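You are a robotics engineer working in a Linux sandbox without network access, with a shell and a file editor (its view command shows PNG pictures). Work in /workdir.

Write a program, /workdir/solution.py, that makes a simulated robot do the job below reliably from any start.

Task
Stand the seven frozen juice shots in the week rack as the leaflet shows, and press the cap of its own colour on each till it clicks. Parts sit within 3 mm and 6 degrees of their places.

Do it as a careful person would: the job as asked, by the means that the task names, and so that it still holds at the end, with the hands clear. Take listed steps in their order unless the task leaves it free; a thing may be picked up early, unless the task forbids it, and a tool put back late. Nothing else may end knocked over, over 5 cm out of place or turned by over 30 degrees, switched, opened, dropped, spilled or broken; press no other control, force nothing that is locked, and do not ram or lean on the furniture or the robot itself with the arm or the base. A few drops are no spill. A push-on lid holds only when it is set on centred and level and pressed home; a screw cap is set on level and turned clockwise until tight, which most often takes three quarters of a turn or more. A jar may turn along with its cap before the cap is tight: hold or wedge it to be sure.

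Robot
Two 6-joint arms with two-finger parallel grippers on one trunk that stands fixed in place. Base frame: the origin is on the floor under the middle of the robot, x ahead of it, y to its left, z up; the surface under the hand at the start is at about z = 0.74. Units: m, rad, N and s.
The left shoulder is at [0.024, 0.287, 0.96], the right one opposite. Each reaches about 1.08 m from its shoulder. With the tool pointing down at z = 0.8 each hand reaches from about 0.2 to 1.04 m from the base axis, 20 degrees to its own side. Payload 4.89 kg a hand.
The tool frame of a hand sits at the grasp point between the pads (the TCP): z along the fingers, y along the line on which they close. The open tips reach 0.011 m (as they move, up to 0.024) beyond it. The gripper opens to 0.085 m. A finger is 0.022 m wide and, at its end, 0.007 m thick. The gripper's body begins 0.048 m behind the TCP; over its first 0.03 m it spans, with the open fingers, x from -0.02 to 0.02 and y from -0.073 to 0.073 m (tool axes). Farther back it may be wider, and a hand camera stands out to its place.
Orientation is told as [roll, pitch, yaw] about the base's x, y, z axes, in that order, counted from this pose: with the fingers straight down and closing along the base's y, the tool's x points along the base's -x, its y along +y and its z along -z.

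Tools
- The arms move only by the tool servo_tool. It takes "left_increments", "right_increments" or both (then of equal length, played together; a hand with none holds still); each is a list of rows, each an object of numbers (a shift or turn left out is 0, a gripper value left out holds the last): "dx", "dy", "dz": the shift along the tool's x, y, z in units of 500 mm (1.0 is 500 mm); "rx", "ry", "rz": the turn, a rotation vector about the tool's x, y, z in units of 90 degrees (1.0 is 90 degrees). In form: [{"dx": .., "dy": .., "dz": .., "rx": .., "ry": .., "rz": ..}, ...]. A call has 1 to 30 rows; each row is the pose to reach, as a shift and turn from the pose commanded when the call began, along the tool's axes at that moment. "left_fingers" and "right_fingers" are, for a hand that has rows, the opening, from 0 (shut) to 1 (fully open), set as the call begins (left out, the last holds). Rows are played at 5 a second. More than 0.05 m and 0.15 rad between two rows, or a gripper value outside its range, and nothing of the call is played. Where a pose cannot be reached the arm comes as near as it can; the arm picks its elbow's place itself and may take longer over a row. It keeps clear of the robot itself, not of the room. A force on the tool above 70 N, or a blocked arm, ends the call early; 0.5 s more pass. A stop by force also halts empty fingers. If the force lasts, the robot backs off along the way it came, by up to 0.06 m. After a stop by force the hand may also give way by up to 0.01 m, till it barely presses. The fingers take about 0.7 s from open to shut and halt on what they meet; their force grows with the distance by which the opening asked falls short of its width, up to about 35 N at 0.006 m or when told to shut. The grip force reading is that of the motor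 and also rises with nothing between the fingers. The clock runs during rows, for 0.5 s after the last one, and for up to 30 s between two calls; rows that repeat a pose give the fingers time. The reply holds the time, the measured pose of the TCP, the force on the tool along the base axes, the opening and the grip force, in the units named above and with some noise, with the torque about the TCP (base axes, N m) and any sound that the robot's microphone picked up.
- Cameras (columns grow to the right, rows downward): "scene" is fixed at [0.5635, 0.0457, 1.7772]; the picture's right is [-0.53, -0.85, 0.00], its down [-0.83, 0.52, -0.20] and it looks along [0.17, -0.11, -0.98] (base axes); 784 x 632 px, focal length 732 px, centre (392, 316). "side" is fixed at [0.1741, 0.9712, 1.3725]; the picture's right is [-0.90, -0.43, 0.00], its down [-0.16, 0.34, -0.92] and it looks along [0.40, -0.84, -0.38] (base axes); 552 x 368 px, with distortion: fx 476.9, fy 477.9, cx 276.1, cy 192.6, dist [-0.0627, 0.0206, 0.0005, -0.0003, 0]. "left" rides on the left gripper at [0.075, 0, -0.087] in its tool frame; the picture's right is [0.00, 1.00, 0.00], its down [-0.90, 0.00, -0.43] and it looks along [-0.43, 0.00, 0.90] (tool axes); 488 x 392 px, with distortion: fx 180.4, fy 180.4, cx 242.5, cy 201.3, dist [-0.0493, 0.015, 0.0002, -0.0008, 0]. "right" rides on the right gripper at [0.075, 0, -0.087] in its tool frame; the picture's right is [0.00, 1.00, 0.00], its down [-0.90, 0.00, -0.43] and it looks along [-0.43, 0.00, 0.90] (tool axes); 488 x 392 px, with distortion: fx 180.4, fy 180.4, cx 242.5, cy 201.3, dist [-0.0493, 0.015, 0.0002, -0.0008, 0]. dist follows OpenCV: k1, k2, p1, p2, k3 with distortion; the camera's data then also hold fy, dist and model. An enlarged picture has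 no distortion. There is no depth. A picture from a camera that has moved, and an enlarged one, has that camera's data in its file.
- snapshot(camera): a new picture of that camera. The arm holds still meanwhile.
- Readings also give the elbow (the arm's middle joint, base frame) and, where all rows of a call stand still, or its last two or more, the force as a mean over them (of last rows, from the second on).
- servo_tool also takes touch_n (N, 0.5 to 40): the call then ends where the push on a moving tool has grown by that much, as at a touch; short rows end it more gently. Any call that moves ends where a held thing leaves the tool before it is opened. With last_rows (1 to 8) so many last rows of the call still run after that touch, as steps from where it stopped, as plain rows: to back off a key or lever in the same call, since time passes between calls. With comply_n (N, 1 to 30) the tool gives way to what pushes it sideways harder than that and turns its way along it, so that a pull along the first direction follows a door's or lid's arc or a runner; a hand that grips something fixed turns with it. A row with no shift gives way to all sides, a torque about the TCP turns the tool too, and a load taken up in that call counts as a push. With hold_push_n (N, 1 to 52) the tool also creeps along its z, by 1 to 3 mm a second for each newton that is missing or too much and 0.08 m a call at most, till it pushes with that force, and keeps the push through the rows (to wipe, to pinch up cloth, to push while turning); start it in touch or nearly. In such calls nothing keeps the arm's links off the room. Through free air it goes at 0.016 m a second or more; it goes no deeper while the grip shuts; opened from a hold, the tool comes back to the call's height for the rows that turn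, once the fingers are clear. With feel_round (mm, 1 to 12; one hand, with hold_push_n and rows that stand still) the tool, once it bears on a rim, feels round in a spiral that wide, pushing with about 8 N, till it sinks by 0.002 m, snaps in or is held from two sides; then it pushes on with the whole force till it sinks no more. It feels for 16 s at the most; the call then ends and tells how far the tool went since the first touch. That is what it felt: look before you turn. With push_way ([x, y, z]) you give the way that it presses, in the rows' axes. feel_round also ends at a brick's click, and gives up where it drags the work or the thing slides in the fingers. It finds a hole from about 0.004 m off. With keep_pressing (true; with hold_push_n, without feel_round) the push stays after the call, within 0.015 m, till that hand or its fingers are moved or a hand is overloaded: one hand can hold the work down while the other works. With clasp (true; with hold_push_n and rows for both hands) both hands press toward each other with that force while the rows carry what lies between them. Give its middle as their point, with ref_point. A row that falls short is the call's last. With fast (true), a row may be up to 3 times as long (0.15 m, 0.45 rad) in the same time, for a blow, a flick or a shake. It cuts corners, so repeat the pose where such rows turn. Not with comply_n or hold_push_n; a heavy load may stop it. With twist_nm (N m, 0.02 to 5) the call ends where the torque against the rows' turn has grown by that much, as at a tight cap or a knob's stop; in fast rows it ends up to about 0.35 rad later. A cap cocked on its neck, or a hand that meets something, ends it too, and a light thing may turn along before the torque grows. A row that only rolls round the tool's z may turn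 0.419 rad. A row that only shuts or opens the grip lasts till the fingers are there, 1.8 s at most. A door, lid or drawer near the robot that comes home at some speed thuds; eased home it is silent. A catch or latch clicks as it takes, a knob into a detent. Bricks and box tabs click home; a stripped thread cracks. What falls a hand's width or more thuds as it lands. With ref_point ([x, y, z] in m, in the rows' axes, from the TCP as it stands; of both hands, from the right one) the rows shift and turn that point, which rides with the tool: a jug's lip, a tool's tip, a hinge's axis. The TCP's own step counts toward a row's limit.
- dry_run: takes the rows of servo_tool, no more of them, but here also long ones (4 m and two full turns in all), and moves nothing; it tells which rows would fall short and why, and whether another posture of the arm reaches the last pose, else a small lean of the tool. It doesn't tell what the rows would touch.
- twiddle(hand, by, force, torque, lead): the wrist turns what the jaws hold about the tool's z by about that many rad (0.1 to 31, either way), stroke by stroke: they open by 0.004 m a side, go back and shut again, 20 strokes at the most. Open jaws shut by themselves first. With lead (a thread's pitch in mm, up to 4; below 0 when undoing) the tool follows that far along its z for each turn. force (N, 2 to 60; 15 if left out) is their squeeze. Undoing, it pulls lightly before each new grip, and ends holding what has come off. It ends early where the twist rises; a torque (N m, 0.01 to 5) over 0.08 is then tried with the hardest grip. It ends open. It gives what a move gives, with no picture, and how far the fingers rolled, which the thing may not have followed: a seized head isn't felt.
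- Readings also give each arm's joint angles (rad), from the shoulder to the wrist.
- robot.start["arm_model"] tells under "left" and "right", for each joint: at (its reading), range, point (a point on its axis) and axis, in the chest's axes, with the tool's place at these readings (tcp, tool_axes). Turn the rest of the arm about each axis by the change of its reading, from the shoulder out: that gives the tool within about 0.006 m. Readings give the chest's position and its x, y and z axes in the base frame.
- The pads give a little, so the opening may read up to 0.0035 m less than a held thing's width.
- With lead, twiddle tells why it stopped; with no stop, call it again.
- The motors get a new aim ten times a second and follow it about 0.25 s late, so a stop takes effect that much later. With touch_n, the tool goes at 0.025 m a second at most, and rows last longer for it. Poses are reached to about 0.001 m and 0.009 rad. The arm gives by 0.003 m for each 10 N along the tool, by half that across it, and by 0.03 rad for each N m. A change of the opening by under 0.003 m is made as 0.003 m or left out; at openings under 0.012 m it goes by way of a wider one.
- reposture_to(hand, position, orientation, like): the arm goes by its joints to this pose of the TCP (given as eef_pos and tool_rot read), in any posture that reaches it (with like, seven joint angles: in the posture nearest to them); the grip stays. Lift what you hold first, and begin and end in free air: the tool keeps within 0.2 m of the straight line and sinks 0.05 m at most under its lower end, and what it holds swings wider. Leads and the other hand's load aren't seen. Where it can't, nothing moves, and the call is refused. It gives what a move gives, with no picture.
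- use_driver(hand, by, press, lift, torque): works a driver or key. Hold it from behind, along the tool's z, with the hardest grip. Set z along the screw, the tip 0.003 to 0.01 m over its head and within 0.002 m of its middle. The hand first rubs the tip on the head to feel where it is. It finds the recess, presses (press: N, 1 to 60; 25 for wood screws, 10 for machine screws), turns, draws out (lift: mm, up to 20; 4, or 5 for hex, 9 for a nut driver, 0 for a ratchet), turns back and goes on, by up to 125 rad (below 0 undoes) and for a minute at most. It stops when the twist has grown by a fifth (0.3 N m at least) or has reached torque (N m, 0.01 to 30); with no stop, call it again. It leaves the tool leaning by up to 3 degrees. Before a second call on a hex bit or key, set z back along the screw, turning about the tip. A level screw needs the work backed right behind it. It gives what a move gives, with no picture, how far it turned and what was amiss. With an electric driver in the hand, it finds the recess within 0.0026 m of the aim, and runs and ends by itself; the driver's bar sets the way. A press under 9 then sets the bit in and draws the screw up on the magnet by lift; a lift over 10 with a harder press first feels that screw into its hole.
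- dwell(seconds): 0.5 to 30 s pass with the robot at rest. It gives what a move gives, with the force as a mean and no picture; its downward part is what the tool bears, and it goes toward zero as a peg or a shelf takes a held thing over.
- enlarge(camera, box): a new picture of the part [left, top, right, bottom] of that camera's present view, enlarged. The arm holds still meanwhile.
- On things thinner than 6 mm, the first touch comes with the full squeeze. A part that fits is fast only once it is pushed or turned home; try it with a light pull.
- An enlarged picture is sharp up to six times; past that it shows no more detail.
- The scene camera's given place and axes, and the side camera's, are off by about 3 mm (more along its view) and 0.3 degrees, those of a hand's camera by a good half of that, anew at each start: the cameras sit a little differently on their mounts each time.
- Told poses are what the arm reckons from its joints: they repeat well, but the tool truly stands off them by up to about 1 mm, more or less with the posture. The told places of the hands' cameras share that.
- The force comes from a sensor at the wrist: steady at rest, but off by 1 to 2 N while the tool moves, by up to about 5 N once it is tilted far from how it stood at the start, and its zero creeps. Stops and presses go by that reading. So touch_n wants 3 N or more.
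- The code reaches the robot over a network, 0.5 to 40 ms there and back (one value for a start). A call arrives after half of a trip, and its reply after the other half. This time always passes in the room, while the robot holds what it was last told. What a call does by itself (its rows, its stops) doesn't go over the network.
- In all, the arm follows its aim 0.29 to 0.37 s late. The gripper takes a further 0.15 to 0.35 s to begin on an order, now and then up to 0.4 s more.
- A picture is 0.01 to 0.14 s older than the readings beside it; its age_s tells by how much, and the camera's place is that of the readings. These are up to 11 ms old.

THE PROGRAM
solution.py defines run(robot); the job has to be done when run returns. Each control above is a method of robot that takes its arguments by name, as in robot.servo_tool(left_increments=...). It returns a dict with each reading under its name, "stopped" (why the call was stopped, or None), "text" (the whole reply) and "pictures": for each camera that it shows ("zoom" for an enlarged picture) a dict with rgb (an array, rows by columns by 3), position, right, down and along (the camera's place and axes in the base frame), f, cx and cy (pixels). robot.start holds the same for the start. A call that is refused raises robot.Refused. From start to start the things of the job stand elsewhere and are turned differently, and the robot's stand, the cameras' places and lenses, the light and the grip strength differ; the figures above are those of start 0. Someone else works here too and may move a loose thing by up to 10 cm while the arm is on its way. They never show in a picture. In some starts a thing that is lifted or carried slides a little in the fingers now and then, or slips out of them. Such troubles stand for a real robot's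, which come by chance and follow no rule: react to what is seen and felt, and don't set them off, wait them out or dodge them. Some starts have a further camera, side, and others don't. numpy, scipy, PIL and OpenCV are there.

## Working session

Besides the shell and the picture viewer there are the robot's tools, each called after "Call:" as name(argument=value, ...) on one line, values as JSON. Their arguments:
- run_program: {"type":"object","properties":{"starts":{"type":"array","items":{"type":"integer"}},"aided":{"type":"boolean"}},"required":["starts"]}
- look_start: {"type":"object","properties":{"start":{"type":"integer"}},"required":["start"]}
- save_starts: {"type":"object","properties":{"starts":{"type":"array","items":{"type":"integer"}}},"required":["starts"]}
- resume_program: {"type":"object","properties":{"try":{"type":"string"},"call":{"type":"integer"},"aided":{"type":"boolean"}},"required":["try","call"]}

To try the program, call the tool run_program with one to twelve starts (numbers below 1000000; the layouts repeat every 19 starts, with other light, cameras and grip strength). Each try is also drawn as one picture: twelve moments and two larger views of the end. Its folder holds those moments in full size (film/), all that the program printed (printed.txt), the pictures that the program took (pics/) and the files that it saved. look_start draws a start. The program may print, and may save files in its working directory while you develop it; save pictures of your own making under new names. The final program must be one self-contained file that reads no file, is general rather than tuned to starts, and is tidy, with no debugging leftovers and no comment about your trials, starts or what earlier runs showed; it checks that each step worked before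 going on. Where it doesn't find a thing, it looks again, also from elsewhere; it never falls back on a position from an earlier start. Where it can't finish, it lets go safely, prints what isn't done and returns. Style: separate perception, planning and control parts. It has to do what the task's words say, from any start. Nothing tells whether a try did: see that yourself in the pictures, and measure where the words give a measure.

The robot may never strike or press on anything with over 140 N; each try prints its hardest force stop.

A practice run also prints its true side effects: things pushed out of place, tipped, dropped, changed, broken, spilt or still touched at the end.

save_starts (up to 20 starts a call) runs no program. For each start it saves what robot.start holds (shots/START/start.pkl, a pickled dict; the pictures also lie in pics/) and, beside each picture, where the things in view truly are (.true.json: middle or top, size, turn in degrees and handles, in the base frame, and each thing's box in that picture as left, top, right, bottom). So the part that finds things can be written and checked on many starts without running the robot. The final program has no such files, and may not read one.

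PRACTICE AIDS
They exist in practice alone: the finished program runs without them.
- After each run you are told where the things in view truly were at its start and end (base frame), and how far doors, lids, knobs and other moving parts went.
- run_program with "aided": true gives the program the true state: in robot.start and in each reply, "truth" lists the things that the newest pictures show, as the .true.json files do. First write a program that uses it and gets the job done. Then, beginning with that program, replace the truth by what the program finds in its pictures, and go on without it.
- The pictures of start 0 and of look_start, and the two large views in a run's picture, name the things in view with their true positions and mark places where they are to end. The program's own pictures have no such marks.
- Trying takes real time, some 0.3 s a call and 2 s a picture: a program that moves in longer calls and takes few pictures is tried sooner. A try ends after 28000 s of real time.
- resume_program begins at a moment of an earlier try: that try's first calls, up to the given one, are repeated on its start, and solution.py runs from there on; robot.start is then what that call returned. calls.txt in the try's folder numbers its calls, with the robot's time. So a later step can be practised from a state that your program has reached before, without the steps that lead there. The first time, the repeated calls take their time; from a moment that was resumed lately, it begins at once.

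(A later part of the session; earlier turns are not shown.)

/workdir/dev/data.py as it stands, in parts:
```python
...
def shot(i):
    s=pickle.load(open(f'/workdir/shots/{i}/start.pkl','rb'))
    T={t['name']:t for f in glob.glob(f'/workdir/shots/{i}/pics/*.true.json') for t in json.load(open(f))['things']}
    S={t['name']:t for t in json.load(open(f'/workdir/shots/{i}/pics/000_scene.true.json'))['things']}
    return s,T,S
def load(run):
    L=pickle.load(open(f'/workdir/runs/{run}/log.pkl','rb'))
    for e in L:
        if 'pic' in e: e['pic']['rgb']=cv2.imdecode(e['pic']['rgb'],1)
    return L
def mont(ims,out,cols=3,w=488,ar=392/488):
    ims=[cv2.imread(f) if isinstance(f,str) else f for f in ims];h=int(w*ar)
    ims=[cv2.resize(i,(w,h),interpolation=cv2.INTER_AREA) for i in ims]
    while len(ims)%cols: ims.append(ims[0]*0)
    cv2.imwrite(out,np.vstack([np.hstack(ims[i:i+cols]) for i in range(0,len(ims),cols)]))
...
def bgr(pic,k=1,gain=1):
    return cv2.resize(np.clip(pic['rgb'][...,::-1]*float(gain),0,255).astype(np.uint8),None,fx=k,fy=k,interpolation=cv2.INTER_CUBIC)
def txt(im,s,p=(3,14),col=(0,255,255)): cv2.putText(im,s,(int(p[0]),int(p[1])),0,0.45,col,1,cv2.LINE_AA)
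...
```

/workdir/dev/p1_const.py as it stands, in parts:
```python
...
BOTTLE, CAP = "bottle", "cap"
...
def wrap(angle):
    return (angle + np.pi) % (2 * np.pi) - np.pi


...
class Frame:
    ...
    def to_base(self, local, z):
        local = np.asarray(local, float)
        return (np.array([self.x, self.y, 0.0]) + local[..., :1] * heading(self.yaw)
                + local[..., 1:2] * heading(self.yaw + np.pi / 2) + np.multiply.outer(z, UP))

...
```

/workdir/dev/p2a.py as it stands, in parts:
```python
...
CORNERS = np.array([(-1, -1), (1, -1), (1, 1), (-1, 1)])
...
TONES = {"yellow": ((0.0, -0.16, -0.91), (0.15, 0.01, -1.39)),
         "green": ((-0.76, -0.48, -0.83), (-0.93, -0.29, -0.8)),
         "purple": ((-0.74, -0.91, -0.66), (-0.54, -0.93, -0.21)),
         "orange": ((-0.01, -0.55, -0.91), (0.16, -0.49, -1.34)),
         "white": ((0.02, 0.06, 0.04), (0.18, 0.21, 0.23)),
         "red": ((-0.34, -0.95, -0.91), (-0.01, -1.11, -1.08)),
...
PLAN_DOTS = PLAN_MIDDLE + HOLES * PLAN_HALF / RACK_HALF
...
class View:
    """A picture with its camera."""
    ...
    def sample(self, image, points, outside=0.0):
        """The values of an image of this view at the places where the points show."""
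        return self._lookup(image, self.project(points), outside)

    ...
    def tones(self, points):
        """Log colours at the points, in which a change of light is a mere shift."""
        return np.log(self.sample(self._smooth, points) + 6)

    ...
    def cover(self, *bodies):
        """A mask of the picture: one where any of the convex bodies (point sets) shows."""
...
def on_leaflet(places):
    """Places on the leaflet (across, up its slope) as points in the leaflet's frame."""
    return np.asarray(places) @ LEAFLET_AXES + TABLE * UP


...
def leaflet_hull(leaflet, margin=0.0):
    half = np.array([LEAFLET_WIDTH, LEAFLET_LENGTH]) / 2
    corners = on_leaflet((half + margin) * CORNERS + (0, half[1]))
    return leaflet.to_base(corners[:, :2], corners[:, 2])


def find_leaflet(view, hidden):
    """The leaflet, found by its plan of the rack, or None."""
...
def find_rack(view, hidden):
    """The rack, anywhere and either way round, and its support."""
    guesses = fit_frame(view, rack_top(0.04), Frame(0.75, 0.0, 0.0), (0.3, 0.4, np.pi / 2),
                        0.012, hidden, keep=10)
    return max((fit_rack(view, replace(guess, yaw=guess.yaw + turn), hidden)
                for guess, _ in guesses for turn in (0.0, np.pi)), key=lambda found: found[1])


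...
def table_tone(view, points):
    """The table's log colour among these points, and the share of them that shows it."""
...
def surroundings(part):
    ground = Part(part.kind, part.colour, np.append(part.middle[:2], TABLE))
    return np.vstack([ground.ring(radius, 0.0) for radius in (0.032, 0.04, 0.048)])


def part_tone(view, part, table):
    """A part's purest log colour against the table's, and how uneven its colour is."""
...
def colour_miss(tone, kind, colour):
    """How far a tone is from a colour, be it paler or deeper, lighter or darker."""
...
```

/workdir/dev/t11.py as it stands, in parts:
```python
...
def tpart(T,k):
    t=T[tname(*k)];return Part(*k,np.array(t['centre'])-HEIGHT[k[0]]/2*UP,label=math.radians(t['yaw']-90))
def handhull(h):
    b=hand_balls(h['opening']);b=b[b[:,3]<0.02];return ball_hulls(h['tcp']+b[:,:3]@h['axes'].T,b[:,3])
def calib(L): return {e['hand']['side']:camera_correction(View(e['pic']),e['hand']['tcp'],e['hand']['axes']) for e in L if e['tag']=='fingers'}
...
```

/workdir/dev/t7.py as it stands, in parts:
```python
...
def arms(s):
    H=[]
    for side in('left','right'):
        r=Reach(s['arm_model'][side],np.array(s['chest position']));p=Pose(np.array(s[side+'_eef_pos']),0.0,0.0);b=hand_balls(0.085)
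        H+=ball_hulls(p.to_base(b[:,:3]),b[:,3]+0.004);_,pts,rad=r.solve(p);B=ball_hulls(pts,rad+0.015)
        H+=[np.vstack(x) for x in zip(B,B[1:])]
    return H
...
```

```bash
cd /workdir && cat dev/t7.py dev/t9.py dev/t11.py dev/t15.py dev/plan_test.py; ls runs; ls start0/pics
```

```text
import sys,time;sys.path.insert(0,'dev')
from data import *
exec(open('dev/p1_const.py').read()+open('dev/p2a.py').read()+open('dev/p3_plan.py').read())
def arms(s):
    H=[]
    for side in('left','right'):
        r=Reach(s['arm_model'][side],np.array(s['chest position']));p=Pose(np.array(s[side+'_eef_pos']),0.0,0.0);b=hand_balls(0.085)
        H+=ball_hulls(p.to_base(b[:,:3]),b[:,3]+0.004);_,pts,rad=r.solve(p);B=ball_hulls(pts,rad+0.015)
        H+=[np.vstack(x) for x in zip(B,B[1:])]
    return H
rows=[]
if __name__=='__main__':
  for i in range(0,59):
    s,T,S=shot(i);v=View(s['pictures']['scene']);A=arms(s)
    Lf,ls=find_frame(v,leaflet_strokes(0.025,False),leaflet_strokes(0.012),Frame(1.0,0,-np.pi/2),(0.25,0.35,0.3),hidden=v.cover(*A))
    R,rs=find_frame(v,rack_strokes(0.04,()),rack_strokes(0.012),Frame(0.75,0,0),(0.3,0.4,np.pi/2),(0,np.pi),v.cover(leaflet_hull(Lf),*A))
    t=T['week rack'];off=np.array([R.x,R.y])-t['centre'][:2]
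    if np.linalg.norm(off)>0.015: print('rack',i,off,rs);continue
    hid=v.cover(leaflet_hull(Lf,0.005),rack_hull(R,0.003),*A)
    for kind in (BOTTLE,CAP):
        for rank,(p,sc) in enumerate(fit(v,standing(kind,v,TABLE),(0.75,-0.03),(0.39,0.55),0.004,hid,keep=150,finest=0.0005)):
            part=Part(kind,'',np.array([*p,TABLE]));tb,free=table_tone(v,surroundings(part));tn,un=part_tone(v,part,tb);f=(tn,free,un)
            d,n=min((np.linalg.norm(np.array(t['centre'][:2])+off-p),n) for n,t in T.items() if n in KEY)
            rows.append((i,kind,rank,p,float(sc),*f,d,KEY[n],float(v.sample(hid,part_hull(part)).mean())))
    for n,t in T.items():
        if n in KEY and not any(r[0]==i and r[1]==KEY[n][0] and r[9]==KEY[n] and r[8]<0.007 for r in rows):
            h=v.sample(hid,part_hull(Part(KEY[n][0],'',np.array([*(t['centre'][:2]+off),TABLE])))).mean()
            if h<0.3: print('missed',i,KEY[n],round(h,2))
  pickle.dump(rows,open('v/rows.pkl','wb'))
import sys;sys.path.insert(0,'dev')
from t7 import *
from multiprocessing import Pool
def one(i):
    cv2.setNumThreads(1)
    s,T,S=shot(i);v=View(s['pictures']['scene']);A=arms(s)
    Lf,ls=find_frame(v,leaflet_strokes(0.025,False),leaflet_strokes(0.012),Frame(1.0,0,-np.pi/2),(0.25,0.35,0.3),hidden=v.cover(*A))
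    R,rs=find_frame(v,rack_strokes(0.04,()),rack_strokes(0.012),Frame(0.75,0,0),(0.3,0.4,np.pi/2),(0,np.pi),v.cover(leaflet_hull(Lf),*A))
    t=T['week rack'];off=np.array([R.x,R.y])-t['centre'][:2]
    if np.linalg.norm(off)>0.015: return f'rack {i} {off} {rs}'
    hid=v.cover(leaflet_hull(Lf,0.005),rack_hull(R,0.003),*A)
    sites=sight_parts(v,hid);W=[];D=[]
    for n,t in T.items():
        if n in KEY and v.sample(v.cover(*A),part_hull(Part(KEY[n][0],'',np.array([*(t['centre'][:2]+off),TABLE])))).mean()<0.3: W.append(KEY[n])
    F=name_parts(sites,W,D);o=[];C=D[0][:,:len(sites)];P=[np.array(T[tname(*k)]['centre'][:2])+off for k in W]
    junk=[j for j,g in enumerate(sites) if all(np.linalg.norm(x[1].base[:2]-np.array(t['centre'][:2])-off)>0.03 for x in g.values() for n,t in T.items() if n in KEY)]
    for a,k in enumerate(W):
        e=np.linalg.norm(F[k].base[:2]-P[a]) if k in F else 9
        b=-C[a].min();jb=-C[a,junk].min() if junk else 0
        if e>0.006 or b<0.4 or b-jb<0.17: o.append(f'{k[1]} {k[0]} err {e*1000:.0f} best {b:.2f} junk {jb:.2f}')
    cl=Clutter(v,v.cover(leaflet_hull(Lf,0.012),rack_hull(R,0.008),*A,*[part_hull(p,0.008) for p in F.values()]))
    near=[(k,round(float(d),3)) for k,p in F.items() for d in cl.distance(p.base[None]) if d<0.035]
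    if near: o.append(str(near))
    im=bgr(s['pictures']['scene']);cells=np.argwhere(cl.distances<0)*cl.CELL+cl.CORNER
    for u,w in v.project(np.column_stack([cells,np.full(len(cells),TABLE)])).astype(int): cv2.circle(im,(u,w),1,(255,255,0),-1)
    cv2.imwrite(f'v/cl{i}.png',im)
    return f'{i} '+'; '.join(o) if o else ''
if __name__=='__main__':
    print('\n'.join(x for x in Pool(2).map(one,range(int(sys.argv[1]),int(sys.argv[2]))) if x))
import sys,time;sys.path.insert(0,'dev')
from data import *
exec(open('dev/p1_const.py').read()+open('dev/p2a.py').read()+open('dev/p3_plan.py').read())
def tpart(T,k):
    t=T[tname(*k)];return Part(*k,np.array(t['centre'])-HEIGHT[k[0]]/2*UP,label=math.radians(t['yaw']-90))
def handhull(h):
    b=hand_balls(h['opening']);b=b[b[:,3]<0.02];return ball_hulls(h['tcp']+b[:,:3]@h['axes'].T,b[:,3])
def calib(L): return {e['hand']['side']:camera_correction(View(e['pic']),e['hand']['tcp'],e['hand']['axes']) for e in L if e['tag']=='fingers'}
if __name__=='__main__':
  rng=np.random.default_rng(0);E={}
  def add(k,*x): E.setdefault(k,[]).append(np.hstack(x))
  for run in ('007_start0','007_start1','007_start6','007_start15'):
    L=load(run);C=calib(L)
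    for n,e in enumerate(L):
        if e['tag'] not in('pick','held','near','after'): continue
        h=e['hand'];A=h['axes'];v=View(e['pic'],A@C[h['side']]);T=e['truth'];k=e['part'];p=tpart(T,k);H=handhull(h)
        others=[tpart(T,q) for q in KEY.values() if q!=k and tname(*q) in T]
        t=T['week rack'];R=Frame(*t['centre'][:2],math.radians(t['yaw']));yawax=np.array([np.cross(A[:,1],-UP),A[:,1],UP])
        front=lambda q,ps:[part_hull(o,0.002) for o in ps if np.linalg.norm(o.middle-v.origin)<np.linalg.norm(q.middle-v.origin)]
        if e['tag']=='pick':
            p.base[2]=TABLE
            f,s=fit_standing(v,replace(p,base=p.base+rng.normal(0,0.005,3)*(1,1,0)),0.02,v.cover(*H,*front(p,others)));add('pick '+k[0],1000*yawax@(f.base-p.base),s,n)
        if e['tag'] in('held','near'):
            f,s=fit_held(v,replace(p,base=p.base+A@(rng.normal(0,0.0015,3)*(1,0.2,1))),A[:,1]);add(e['tag']+' '+k[0],1000*yawax@(f.base-p.base),s,n)
            if e['hole'] is None: continue
            if k[0]==BOTTLE:
                hid=v.cover(*H,*[part_hull(o,0.002) for o in others+[p]])
                r,s=fit_rack(v,Frame(R.x+0.004,R.y-0.005,R.yaw+0.01),hid);tr=R.to_base(HOLES[e['hole']],0.)
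                d=r.to_base(HOLES[e['hole']],0.)-tr;add(e['tag']+' rack',1000*yawax@d,s,n)
                g,s=fit_hole(v,d+tr,hid);add(e['tag']+' hole-rack',1000*yawax@(g-d-tr),s,n);d=g-tr;add(e['tag']+' hole',1000*yawax@d,s,n)
            else:
                b=tpart(T,(BOTTLE,k[1]));b.base[2]=HOLE_FLOOR
                g,s=fit_standing(v,replace(b,base=b.base+(0.002,-0.002,0)),0.006,v.cover(*H,part_hull(p,0.002)));d=g.base-b.base;add(e['tag']+' seated',1000*yawax@d,s,n)
            add(e['tag']+' rel '+k[0],1000*yawax@(d-(f.base-p.base)),s,n)
  for k,x in sorted(E.items()):
    x=np.array(x);print(f'{k:16}',len(x),'mean',np.round(x[:,:3].mean(0),2),'sd',np.round(x[:,:3].std(0),2),'max',np.round(abs(x[:,:3]).max(0),1),'support',np.round(np.percentile(x[:,3],(0,10,50)),2))
import sys;sys.path.insert(0,'dev')
from t11 import *
V=[];D=math.degrees
for run in ('007_start0','007_start1','007_start6','007_start15'):
    L=load(run);C=calib(L)
    for e in L:
        if e['tag'] in('pick','held','after') and e['part'][0]==BOTTLE:
            h=e['hand'];v=View(e['pic'],h['axes']@C[h['side']]);p=tpart(e['truth'],e['part']);hid=v.cover(*handhull(h))
            if e['tag']=='held': f,s=fit_held(v,p,h['axes'][:,1])
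            else: f,s=fit_standing(v,p,0.004,hid)
            V.append((v,f,hid,p,e['tag']))
def ev():
    O=[]
    for v,f,hid,p,tag in V:
        lb=Label(p.colour);lb.observe(v,f,hid);az=math.atan2(*(v.origin-f.base)[1::-1])
        O.append((tag,p.colour=='white',round(D(wrap(p.label-az))),D(wrap(lb.way-p.label)),round(D(lb.doubt))))
    return O
for r in(0.0175,0.0178,0.0181,0.0184):
    o=[]
    for w in((87,101),(89,103),(91,105),(93,107)):
        Label.RADIUS,Label.DZ,Label.W=r,0,w;O=ev()
        o.append([(len(x),round(float(np.sqrt(np.mean(np.square(x)))),1)) for x in [[q[3] for q in O if q[1]==wh and q[4]<6 and abs(q[3])<15] for wh in(0,1)]])
    print(r,o,[q for q in O if q[4]<10 and abs(q[3])>6])
Label.RADIUS,Label.DZ,Label.W=0.0178,0,(89,105);O=ev()
for t in('pick','held','after'): print(t,' '.join(f'{"W"*q[1]}{q[2]}:{q[3]:.0f}~{q[4]}' for q in sorted(O) if q[0]==t))
import sys,glob,json,pickle,time
exec(open('solution.py').read())
class Rb: pass
for i in range(19):
    rb=Rb();rb.start=pickle.load(open(f'shots/{i}/start.pkl','rb'))
    rb.start['truth']=[t for f in glob.glob(f'shots/{i}/pics/*.true.json') for t in json.load(open(f))['things']]
    j=Job(rb);j.build();out=[];t0=time.time()
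    for row in ROWS:
        for kind in (BOTTLE,CAP):
            for hole in row:
                part=j.parts[kind,ORDER[hole]];room=j.room.without(part)
                goal=room.rack.to_base(HOLES[hole],HOLE_FLOOR+(CAP_SEAT if kind==CAP else 0))
                turn=wrap(room.rack.yaw-np.pi/2-part.label) if kind==BOTTLE else None
                hop=plan_hop(room,j.reaches,part,goal,turn);o=''
                if not hop or hop.cost>2.5:
                    spot=free_spots(room,(part.base+goal)/2)[0]
                    h1=plan_hop(room,j.reaches,part,spot,turn,slack=0.5)
                    if not h1: out.append(f'NOPLAN({part.name})');part.base=goal;continue
                    part.base=spot
                    if turn is not None: turn=wrap(turn-(h1.place_yaw-h1.pick_yaw))
                    o=f'[{h1.side[0]}{math.degrees(h1.grip.tilt):.0f}:{h1.cost:.1f}]'
                    hop=plan_hop(room,j.reaches,part,goal,turn)
                out.append(o+(f'{hop.side[0]}{math.degrees(hop.grip.tilt):.0f}:{hop.cost:.1f}' if hop else 'NONE'));part.base=goal
    print(i,' '.join(out),f'{time.time()-t0:.0f}s')
002_start0
003_start0
004_start0
005_start0
006_start0
007_start0
007_start1
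007_start15
007_start6
000_left.json
000_left.png
000_right.json
000_right.png
000_scene.json
000_scene.png
000_side.json
000_side.png
```

View /workdir/start0/pics/000_scene.png

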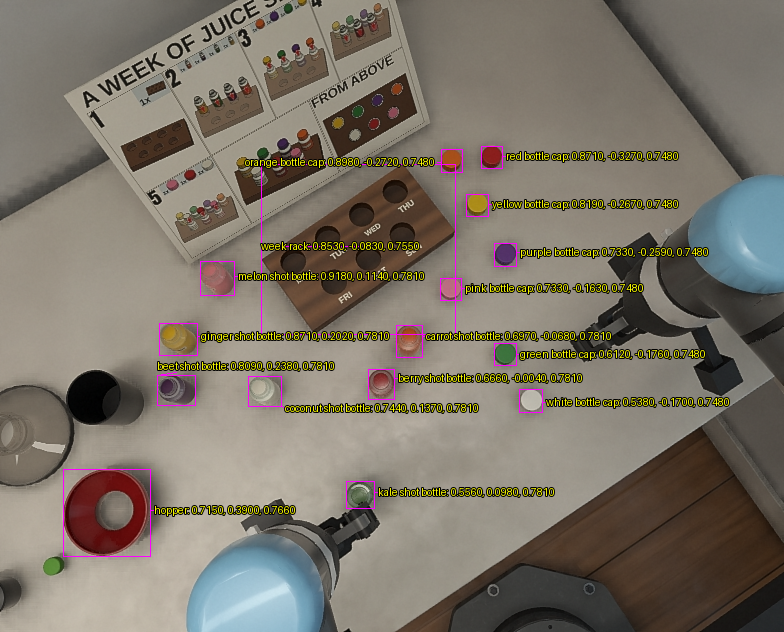

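```bash
cd /workdir && cat > dev/t20.py <<'E'
import sys;sys.path.insert(0,'dev')
from data import *
L=load('007_start0')
print([(i,e['tag']) for i,e in enumerate(L)][:40])
ims=[]
for i in (0,1,5,6,7,8,25,26,27,28)+(len(L)-1,4):
    im=bgr(L[i]['pic']);txt(im,f"{i} {L[i]['tag']}");ims.append(im)
mont(ims,'v/a.png',4,400)
print({k:(v if k!='rgb' else v.shape) for k,v in L[5]['pic'].items()})
s,T,S=shot(0);print([k for k in s]);print({k:(v if k!='rgb' else v.shape) for k,v in s['pictures']['left'].items()})
E
python3 dev/t20.py
```

```text
[(0, 'fingers'), (1, 'parkview'), (2, 'fingers'), (3, 'parkview'), (4, 'survey'), (5, 'pick'), (6, 'held'), (7, 'near'), (8, 'after'), (9, 'survey'), (10, 'pick'), (11, 'held'), (12, 'near'), (13, 'after'), (14, 'survey'), (15, 'pick'), (16, 'held'), (17, 'after'), (18, 'survey'), (19, 'pick'), (20, 'held'), (21, 'near'), (22, 'after'), (23, 'survey'), (24, 'pick'), (25, 'lost'), (26, 'lost'), (27, 'survey'), (28, 'pick'), (29, 'held'), (30, 'near'), (31, 'after'), (32, 'survey'), (33, 'pick'), (34, 'held'), (35, 'near'), (36, 'after'), (37, 'survey'), (38, 'pick'), (39, 'survey')]
{'position': array([0.8003, 0.2599, 0.9587]), 'right': array([0.6424, 0.7663, 0.0018]), 'down': array([ 0.6224, -0.5232,  0.5821]), 'along': array([ 0.447 , -0.3729, -0.8131]), 'f': 694.3, 'cx': 239.7, 'cy': 298.9, 'age_s': 0.091, 'rgb': (392, 488, 3)}
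['stopped', 'text', 'clock', 'left_eef_pos', 'left_tool_rot', 'left_wrist_force', 'left_torque', 'left_grip_width', 'left_grasp_force', 'left_joint angles', 'left_elbow', 'right_eef_pos', 'right_tool_rot', 'right_wrist_force', 'right_torque', 'right_grip_width', 'right_grasp_force', 'right_joint angles', 'right_elbow', 'chest position', 'chest axes', 'pictures', 'arm_model']
{'position': array([0.4641, 0.1523, 1.1386]), 'right': array([5.0e-04, 1.0e+00, 2.4e-03]), 'down': array([ 0.9016, -0.0015,  0.4324]), 'along': array([ 0.4324,  0.0018, -0.9016]), 'f': 180.4, 'cx': 242.5, 'cy': 201.3, 'fy': 180.4, 'dist': array([-0.0493,  0.015 ,  0.0002, -0.0008,  0.    ]), 'model': 'radial', 'age_s': 0.087, 'rgb': (392, 488, 3)}
```

View /workdir/v/a.png

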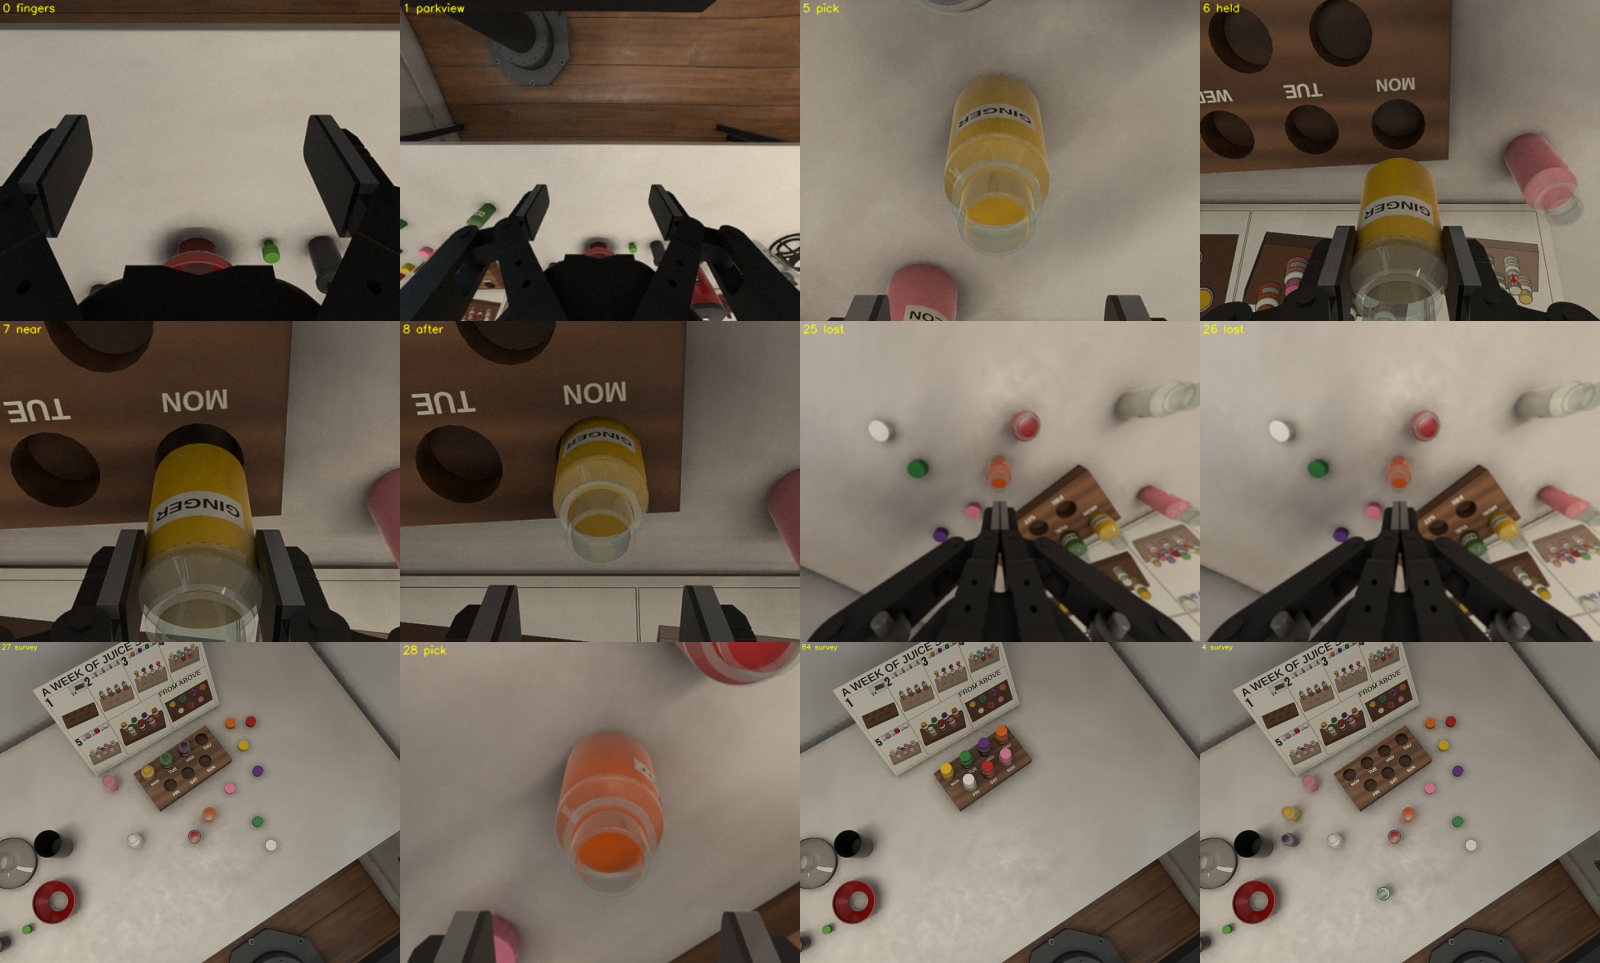

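```bash
cd /workdir && grep -h -E "down|rim|LOST|MOVED|MISSED|STOP|FALLEN" runs/007_start{0,6}/printed.txt | cut -c1-170 | head -60; tail -5 runs/007_start0/calls.txt | cut -c1-200; wc -l runs/007_start0/calls.txt
```

```text
   down -0.1
   down 0.3
   down 0.1
   down 0.1
   STOP lift stopped in row 5 (right hand): the held thing left the tool; the commanded pose is now the measured one  [ 0.6967 -0.0688  0.8974]
   LOST [ 0.6967 -0.0688  0.8974] 0.0 
   down 0.3
   down 0.8 | F [-3.8 -1.7 18.2] d [ 0.5  0.4 -1.5] heard: snap
   MISSED 0.0
   MOVED green bottle cap [0.612, -0.176, 0.748] -> [0.605, -0.246, 0.748] 0 at survey
   down 1.8 | F [-3.7 -1.1 16.9] d [ 0.2  0.2 -1.3] heard: snap
   down 1.5 | F [-3.9 -1.  17.9] d [-0.6  0.4 -1.3] heard: snap
   down 1.0 | F [-3.2 -1.1 17.5] d [ 1.   0.  -1.2] heard: snap
   down 0.2
   down 0.0
   down 0.2
   down 1.3 | F [-2.1 -1.  18.3] d [ 0.4 -0.3 -0.9] heard: snap
   down 0.9 | F [-2.9  0.  17.9] d [ 0.2  0.  -1.2] heard: snap
   rim 0.0114
   down 0.9 | F [-4.1  0.5 19.1] d [-0.2  0.1 -1.3] heard: snap
   down 0.2
   down 0.2
   down -0.3
   down -0.3
   down -0.5
   STOP lift stopped in row 5 (right hand): the held thing left the tool; the commanded pose is now the measured one  [0.6795 0.1795 0.8887]
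   LOST [0.6795 0.1795 0.8887] 0.0 
   MOVED carrot shot bottle [0.68, 0.181, 0.781] -> [0.686, 0.176, 0.781] 0 at lost
   down -0.4
   down 1.1 | F [-2.1 -0.4 15.6] d [ 0.3  0.  -1.5] heard: snap
   down 0.8 | F [-2.1 -1.2 16. ] d [ 0.3  0.3 -1.3] heard: snap
   down 1.0 | F [-3.  -0.4 15.5] d [ 0.1  0.  -1.3] heard: snap
   STOP lift stopped in row 6 (right hand): the held thing left the tool; the commanded pose is now the measured one  [ 0.745  -0.1025  0.8774]
   LOST [ 0.745  -0.1025  0.8774] 0.0 
   MOVED orange bottle cap [0.748, -0.102, 0.748] -> [0.814, -0.076, 0.748] 179 at lost
  FALLEN {'name': 'orange bottle cap', 'centre': [0.814, -0.076, 0.748], 'size': [0.03, 0.03, 0.016], 'yaw': 19.0, 'tilt': 180, 'foot_top_z': [0.74, 0.756]}
   down 0.1
   down -0.3
   down 0.4
   down -0.6
   down 1.4 | F [-2.8 -1.5 17.5] d [ 0.2  0.1 -1.4] heard: snap
   down 0.9 | F [-3.3 -1.4 17.8] d [-0.1 -0.4 -1.4] heard: snap
   down 1.8 | F [-1.8 -2.4 18.5] d [ 0.3  0.  -1.4] heard: snap
277 496.6 s servo_tool
278 497.9 s servo_tool
279 497.9 s enlarge
280 501.4 s servo_tool
281 501.4 s snapshot
281 runs/007_start0/calls.txt
```

```bash
cd /workdir && cat > dev/t21.py <<'E'
import sys;sys.path.insert(0,'dev')
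from t11 import *
np.set_printoptions(precision=2,suppress=True,linewidth=150)
# leaflet dots
C=list(TONES);acc=[]
from t7 import arms
for i in range(0,59,3):
    s,T,S=shot(i);v=View(s['pictures']['scene']);A=arms(s)
    Lf=find_leaflet(v,v.cover(*A));R,rs=find_rack(v,v.cover(leaflet_hull(Lf),*A));t=T['week rack']
    def pts(pl): q=on_leaflet(pl);return Lf.to_base(q[...,:2],q[...,2])
    tn=v.tones(pts(PLAN_DOTS[:,None]+0.003*CORNERS)).mean(1)
    tn-=tn[tn.min(1).argmax()];acc.append(tn)
    M=np.array([[colour_miss(x+TONES['white'][1],CAP,c) for c in C] for x in tn])
    a,b=optimize.linear_sum_assignment(M)
    print(i,b,M[a,b].max().round(2),np.sort(M+9*np.eye(7),1)[:,0].min().round(2),'rack',round(float(rs),2),np.round(1000*(np.array([R.x,R.y])-t['centre'][:2])),round(math.degrees(wrap(R.yaw-math.radians(t['yaw']))),1))
print(np.mean(acc,0),np.std(acc,0).max())
# colour check in hand views
for run in ('007_start0','007_start1','007_start6','007_start15'):
    L=load(run);Cc=calib(L);o=[]
    for e in L:
        if e['tag']=='pick':
            h=e['hand'];v=View(e['pic'],h['axes']@Cc[h['side']]);p=tpart(e['truth'],e['part'])
            hid=v.cover(*handhull(h));P=surroundings(p);P=P[v.sample(hid,P,1.0)<0.5]
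            tb,_=table_tone(v,P);tn,un=part_tone(v,p,tb);m={c:colour_miss(tn,p.kind,c) for c in C}
            o.append(f"{p.colour[:3]}{p.kind[0]} {m[p.colour]:.2f}/{min(x for c,x in m.items() if c!=p.colour):.2f}")
    print(' '.join(o))
E
time python3 dev/t21.py
```

```text
0 [0 1 2 3 4 5 6] 0.09 0.22 rack 0.86 [2. 3.] -0.2
3 [0 1 2 3 4 5 6] 0.11 0.22 rack 0.85 [-3.  0.] -0.6
6 [0 1 2 3 4 5 6] 0.1 0.22 rack 0.84 [-4. -2.] 0.1
9 [0 1 2 3 4 5 6] 0.07 0.22 rack 0.87 [0. 1.] 0.0
12 [0 1 2 3 4 5 6] 0.09 0.22 rack 0.86 [  5. -11.] -0.1
15 [0 1 2 3 4 5 6] 0.1 0.22 rack 0.86 [ 7. -1.] -0.3
18 [0 1 2 3 4 5 6] 0.09 0.22 rack 0.85 [3. 3.] -0.3
21 [0 1 2 3 4 5 6] 0.1 0.22 rack 0.85 [-2.  1.] -0.1
24 [0 1 2 3 4 5 6] 0.11 0.22 rack 0.82 [ -4. -10.] -0.3
27 [0 1 2 3 4 5 6] 0.1 0.22 rack 0.84 [-3.  3.] -0.4
30 [0 1 2 3 4 5 6] 0.1 0.22 rack 0.84 [ 0. -4.] -0.2
33 [0 1 2 3 4 5 6] 0.09 0.22 rack 0.88 [-2.  1.] 0.1
36 [0 1 2 3 4 5 6] 0.09 0.22 rack 0.85 [2. 6.] -0.1
39 [0 1 2 3 4 5 6] 0.09 0.22 rack 0.86 [-0.  2.] -0.3
42 [0 1 2 3 4 5 6] 0.1 0.22 rack 0.81 [ 2. -1.] 0.1
45 [0 1 2 3 4 5 6] 0.07 0.22 rack 0.84 [-4.  0.] 0.5
48 [0 1 2 3 4 5 6] 0.08 0.22 rack 0.85 [3. 2.] -0.1
51 [0 1 2 3 4 5 6] 0.1 0.22 rack 0.83 [-7. -1.] -0.1
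54 [0 1 2 3 4 5 6] 0.1 0.22 rack 0.85 [-1.  4.] -0.2
57 [0 1 2 3 4 5 6] 0.09 0.22 rack 0.87 [1. 0.] -0.2
[[-0.03 -0.22 -1.35]
 [-1.3  -0.61 -1.19]
 [-0.86 -1.28 -0.55]
 [-0.07 -0.75 -1.36]
 [ 0.    0.    0.  ]
 [-0.29 -1.44 -1.4 ]
 [-0.04 -0.56 -0.31]] 0.102055684
yelb 0.04/0.28 greb 0.04/0.39 purb 0.02/0.30 purb 0.04/0.32 orab 0.03/0.30 orab 0.03/0.30 yelc 0.08/0.41 grec 0.03/0.71 grec 0.04/0.71 purc 0.07/0.59 orac 0.02/0.40 whib 0.07/0.16 redb 0.04/0.27 pinb 0.03/0.10 whic 0.02/0.21 redc 0.05/0.61 pinc 0.08/0.23
yelb 0.03/0.23 greb 0.02/0.32 purb 0.03/0.30 orab 0.03/0.31 yelc 0.02/0.42 grec 0.01/0.79 purc 0.01/0.54 orac 0.04/0.40 whib 0.17/0.11 redb 0.04/0.17 pinb 0.03/0.12 whic 0.00/0.22 redc 0.05/0.64 pinc 0.05/0.25
yelb 0.04/0.42 greb 0.02/0.37 greb 0.06/0.43 purb 0.04/0.42 orab 0.03/0.36 orab 0.07/0.25 orab 0.07/0.26 yelc 0.12/0.44 grec 0.01/0.63 purc 0.08/0.59 orac 0.08/0.43 whib 0.04/0.16 redb 0.03/0.29 redb 0.05/0.28 pinb 0.08/0.05 whic 0.02/0.20 redc 0.09/0.62 pinc 0.07/0.24
yelb 0.04/0.27 greb 0.07/0.34 purb 0.02/0.28 orab 0.01/0.28 yelc 0.02/0.43 grec 0.07/0.81 grec 0.02/0.84 purc 0.08/0.55 orac 0.05/0.41 whib 0.04/0.13 redb 0.05/0.19 pinb 0.01/0.10 whic 0.05/0.19 redc 0.07/0.67 pinc 0.10/0.23
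real	1m17.382s
user	1m20.059s
sys	0m2.205s
```

```bash
cd /workdir && mkdir -p dev/old && cp dev/p1_const.py dev/p3_plan.py dev/p4_ctrl.py dev/p2a.py dev/old/ && python3 - <<'E'
import sys;sys.path.insert(0,'dev')
from data import *
from scipy.spatial.transform import Rotation
np.set_printoptions(precision=4,suppress=True,linewidth=150)
for i in (0,1,2,7,13,22,40):
    s,T,S=shot(i);p=s['pictures']['left'];A=Rotation.from_euler('xyz',s['left_tool_rot']).as_matrix()@np.diag([-1.,1,-1])
    print(i,A.T@(p['position']-np.array(s['left_eef_pos'])),A.T@p['along'],p['f'],p['rgb'].shape,s['chest position'],s['left_eef_pos'],list(s['pictures']),s['pictures']['scene']['rgb'].shape,s['pictures']['scene']['f'])
E
sed -n 1,12p runs/007_start0/calls.txt | cut -c1-150; grep -l "touch" runs/00[2-6]*/printed.txt; grep -h -i -E "stopped|heard" runs/00[2-6]*/printed.txt | cut -c1-260 | sort | uniq | head -12
```

```text
0 [ 0.075  -0.0011 -0.0875] [-0.4306  0.0018  0.9025] 180.4 (392, 488, 3) [-0.0001, -0.0001, 0.9599] [0.5393, 0.1534, 1.0513] ['scene', 'right', 'left', 'side'] (632, 784, 3) 731.5
1 [ 0.076  -0.0001 -0.0875] [-0.4294  0.0011  0.9031] 180.4 (392, 488, 3) [-0.0001, 0.0002, 0.9601] [0.559, 0.2504, 1.0031] ['scene', 'right', 'left', 'side'] (632, 784, 3) 546.9
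2 [ 0.075   0.0009 -0.0874] [-0.4314  0.0007  0.9022] 180.4 (392, 488, 3) [-0.0, 0.0001, 0.9602] [0.5734, 0.3173, 1.0745] ['scene', 'right', 'left', 'side'] (632, 784, 3) 673.6
7 [ 0.0744 -0.0004 -0.0877] [-0.4293 -0.0008  0.9032] 180.4 (392, 488, 3) [-0.0, 0.0, 0.9602] [0.6017, 0.15, 0.9901] ['scene', 'right', 'left', 'side'] (632, 784, 3) 868.2
13 [ 0.0747 -0.0006 -0.0876] [-0.4286  0.0001  0.9036] 180.4 (392, 488, 3) [0.0, -0.0002, 0.96] [0.5254, 0.1939, 1.0329] ['scene', 'right', 'left', 'side'] (632, 784, 3) 725.9
22 [ 0.0761 -0.0002 -0.0874] [-0.4308  0.0004  0.9024] 180.4 (392, 488, 3) [0.0, -0.0, 0.96] [0.5404, 0.1498, 1.0696] ['scene', 'right', 'left', 'side'] (632, 784, 3) 607.7
40 [ 0.0742 -0.0001 -0.0876] [-0.4297  0.0021  0.903 ] 180.4 (392, 488, 3) [0.0001, -0.0002, 0.9602] [0.4983, 0.2564, 1.08] ['scene', 'right', 'left', 'side'] (632, 784, 3) 594.8
1 3.1 s servo_tool
2 3.2 s enlarge
3 3.2 s snapshot
4 6.1 s servo_tool
5 6.2 s enlarge
6 6.2 s snapshot
7 6.2 s snapshot
8 10.8 s servo_tool
9 10.8 s enlarge
10 15.7 s servo_tool
11 18.6 s servo_tool
12 20.5 s servo_tool
runs/005_start0/printed.txt
runs/006_start0/printed.txt
(0, 0, -0.001) [0.826, -0.0246, 0.8428] [0.004, -0.002, 0.0] [0.319, 1.051, 0.0, 0.744, 1.796, 1.567, 0.319] [0.0, -0.5, 15.9] [0.07, -0.06, 0.01] 0.0293 74.5 None ['heard: snap']
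(0, 0, -0.045) [0.8257, -0.025, 0.8439] [0.002, -0.002, 0.0] [0.319, 1.047, 0.0, 0.747, 1.798, 1.569, 0.319] [0.4, -0.5, 1.2] [0.12, 0.01, 0.01] 0.0293 61.4 stopped in row 11 (right hand): the force on the tool changed by as much as was asked; the commanded po
[ 0.     0.    -0.024] [0.8244, -0.0247, 0.8538] [0.009, 0.002, 0.002] [-0.3, -0.1, 1.2] [0.0, -0.03, 0.0] 0.0293 68.9 stopped in row 5 (right hand): the force on the tool changed []
[ 0.     0.    -0.024] [0.8264, -0.025, 0.8443] [0.003, -0.002, 0.0] [-0.7, 0.1, 1.2] [0.06, -0.07, 0.0] 0.0293 45.4 stopped in row 8 (right hand): the force on the tool changed []
[ 0.     0.    -0.024] [0.8275, -0.0253, 0.8444] [0.0, 0.007, 0.0] [-0.7, -0.3, 0.7] [0.08, -0.04, 0.01] 0.0293 50.5 stopped in row 8 (right hand): the force on the tool changed []
[ 0.     0.    -0.024] [0.8286, -0.0248, 0.8556] [0.0, 0.007, 0.0] [-0.2, -0.9, 0.8] [0.11, -0.02, 0.0] 0.0293 54.7 stopped in row 5 (right hand): the force on the tool changed []
[ 0.     0.    -0.033] [0.823, -0.0251, 0.839] [-0.003, 0.002, 0.0] [0.4, -0.5, -1.1] [0.04, 0.01, -0.01] 0.0348 85.6 stopped in row 5 (left hand): the force on the tool changed  []
[ 0.     0.    -0.033] [0.8242, -0.0256, 0.8403] [0.005, -0.003, 0.002] [1.2, -0.2, 0.0] [0.07, -0.16, 0.0] 0.0348 75.7 stopped in row 5 (left hand): the force on the tool changed  []
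[ 0.     0.    -0.033] [0.8264, -0.0245, 0.8386] [0.0, 0.002, 0.0] [-0.7, -0.4, -0.8] [0.03, -0.12, -0.02] 0.0348 20.3 stopped in row 5 (left hand): the force on the tool changed  []
[ 0.     0.    -0.033] [0.8273, -0.0251, 0.8202] [0.0, -0.003, -0.002] [-0.1, -0.2, 0.3] [0.02, 0.0, 0.02] 0.0348 46.4 stopped in row 8 (left hand): the force on the tool changed  []
[ 0.     0.    -0.033] [0.8283, -0.0249, 0.839] [0.003, 0.007, 0.007] [-1.2, -0.7, -0.9] [-0.07, 0.01, 0.01] 0.0348 50.5 stopped in row 4 (left hand): the force on the tool changed  []
[0 0 0] [0.8245, -0.0254, 0.8202] [0.002, 0.009, 0.001] [-0.7, 0.3, 0.8] [-0.08, -0.1, 0.02] 0.0348 81.4 stopped in row 4 (left hand): it sank and bears again, or is ['the left tool went since the first touch: [-0.0003, -0.0005, -0.019]']
```

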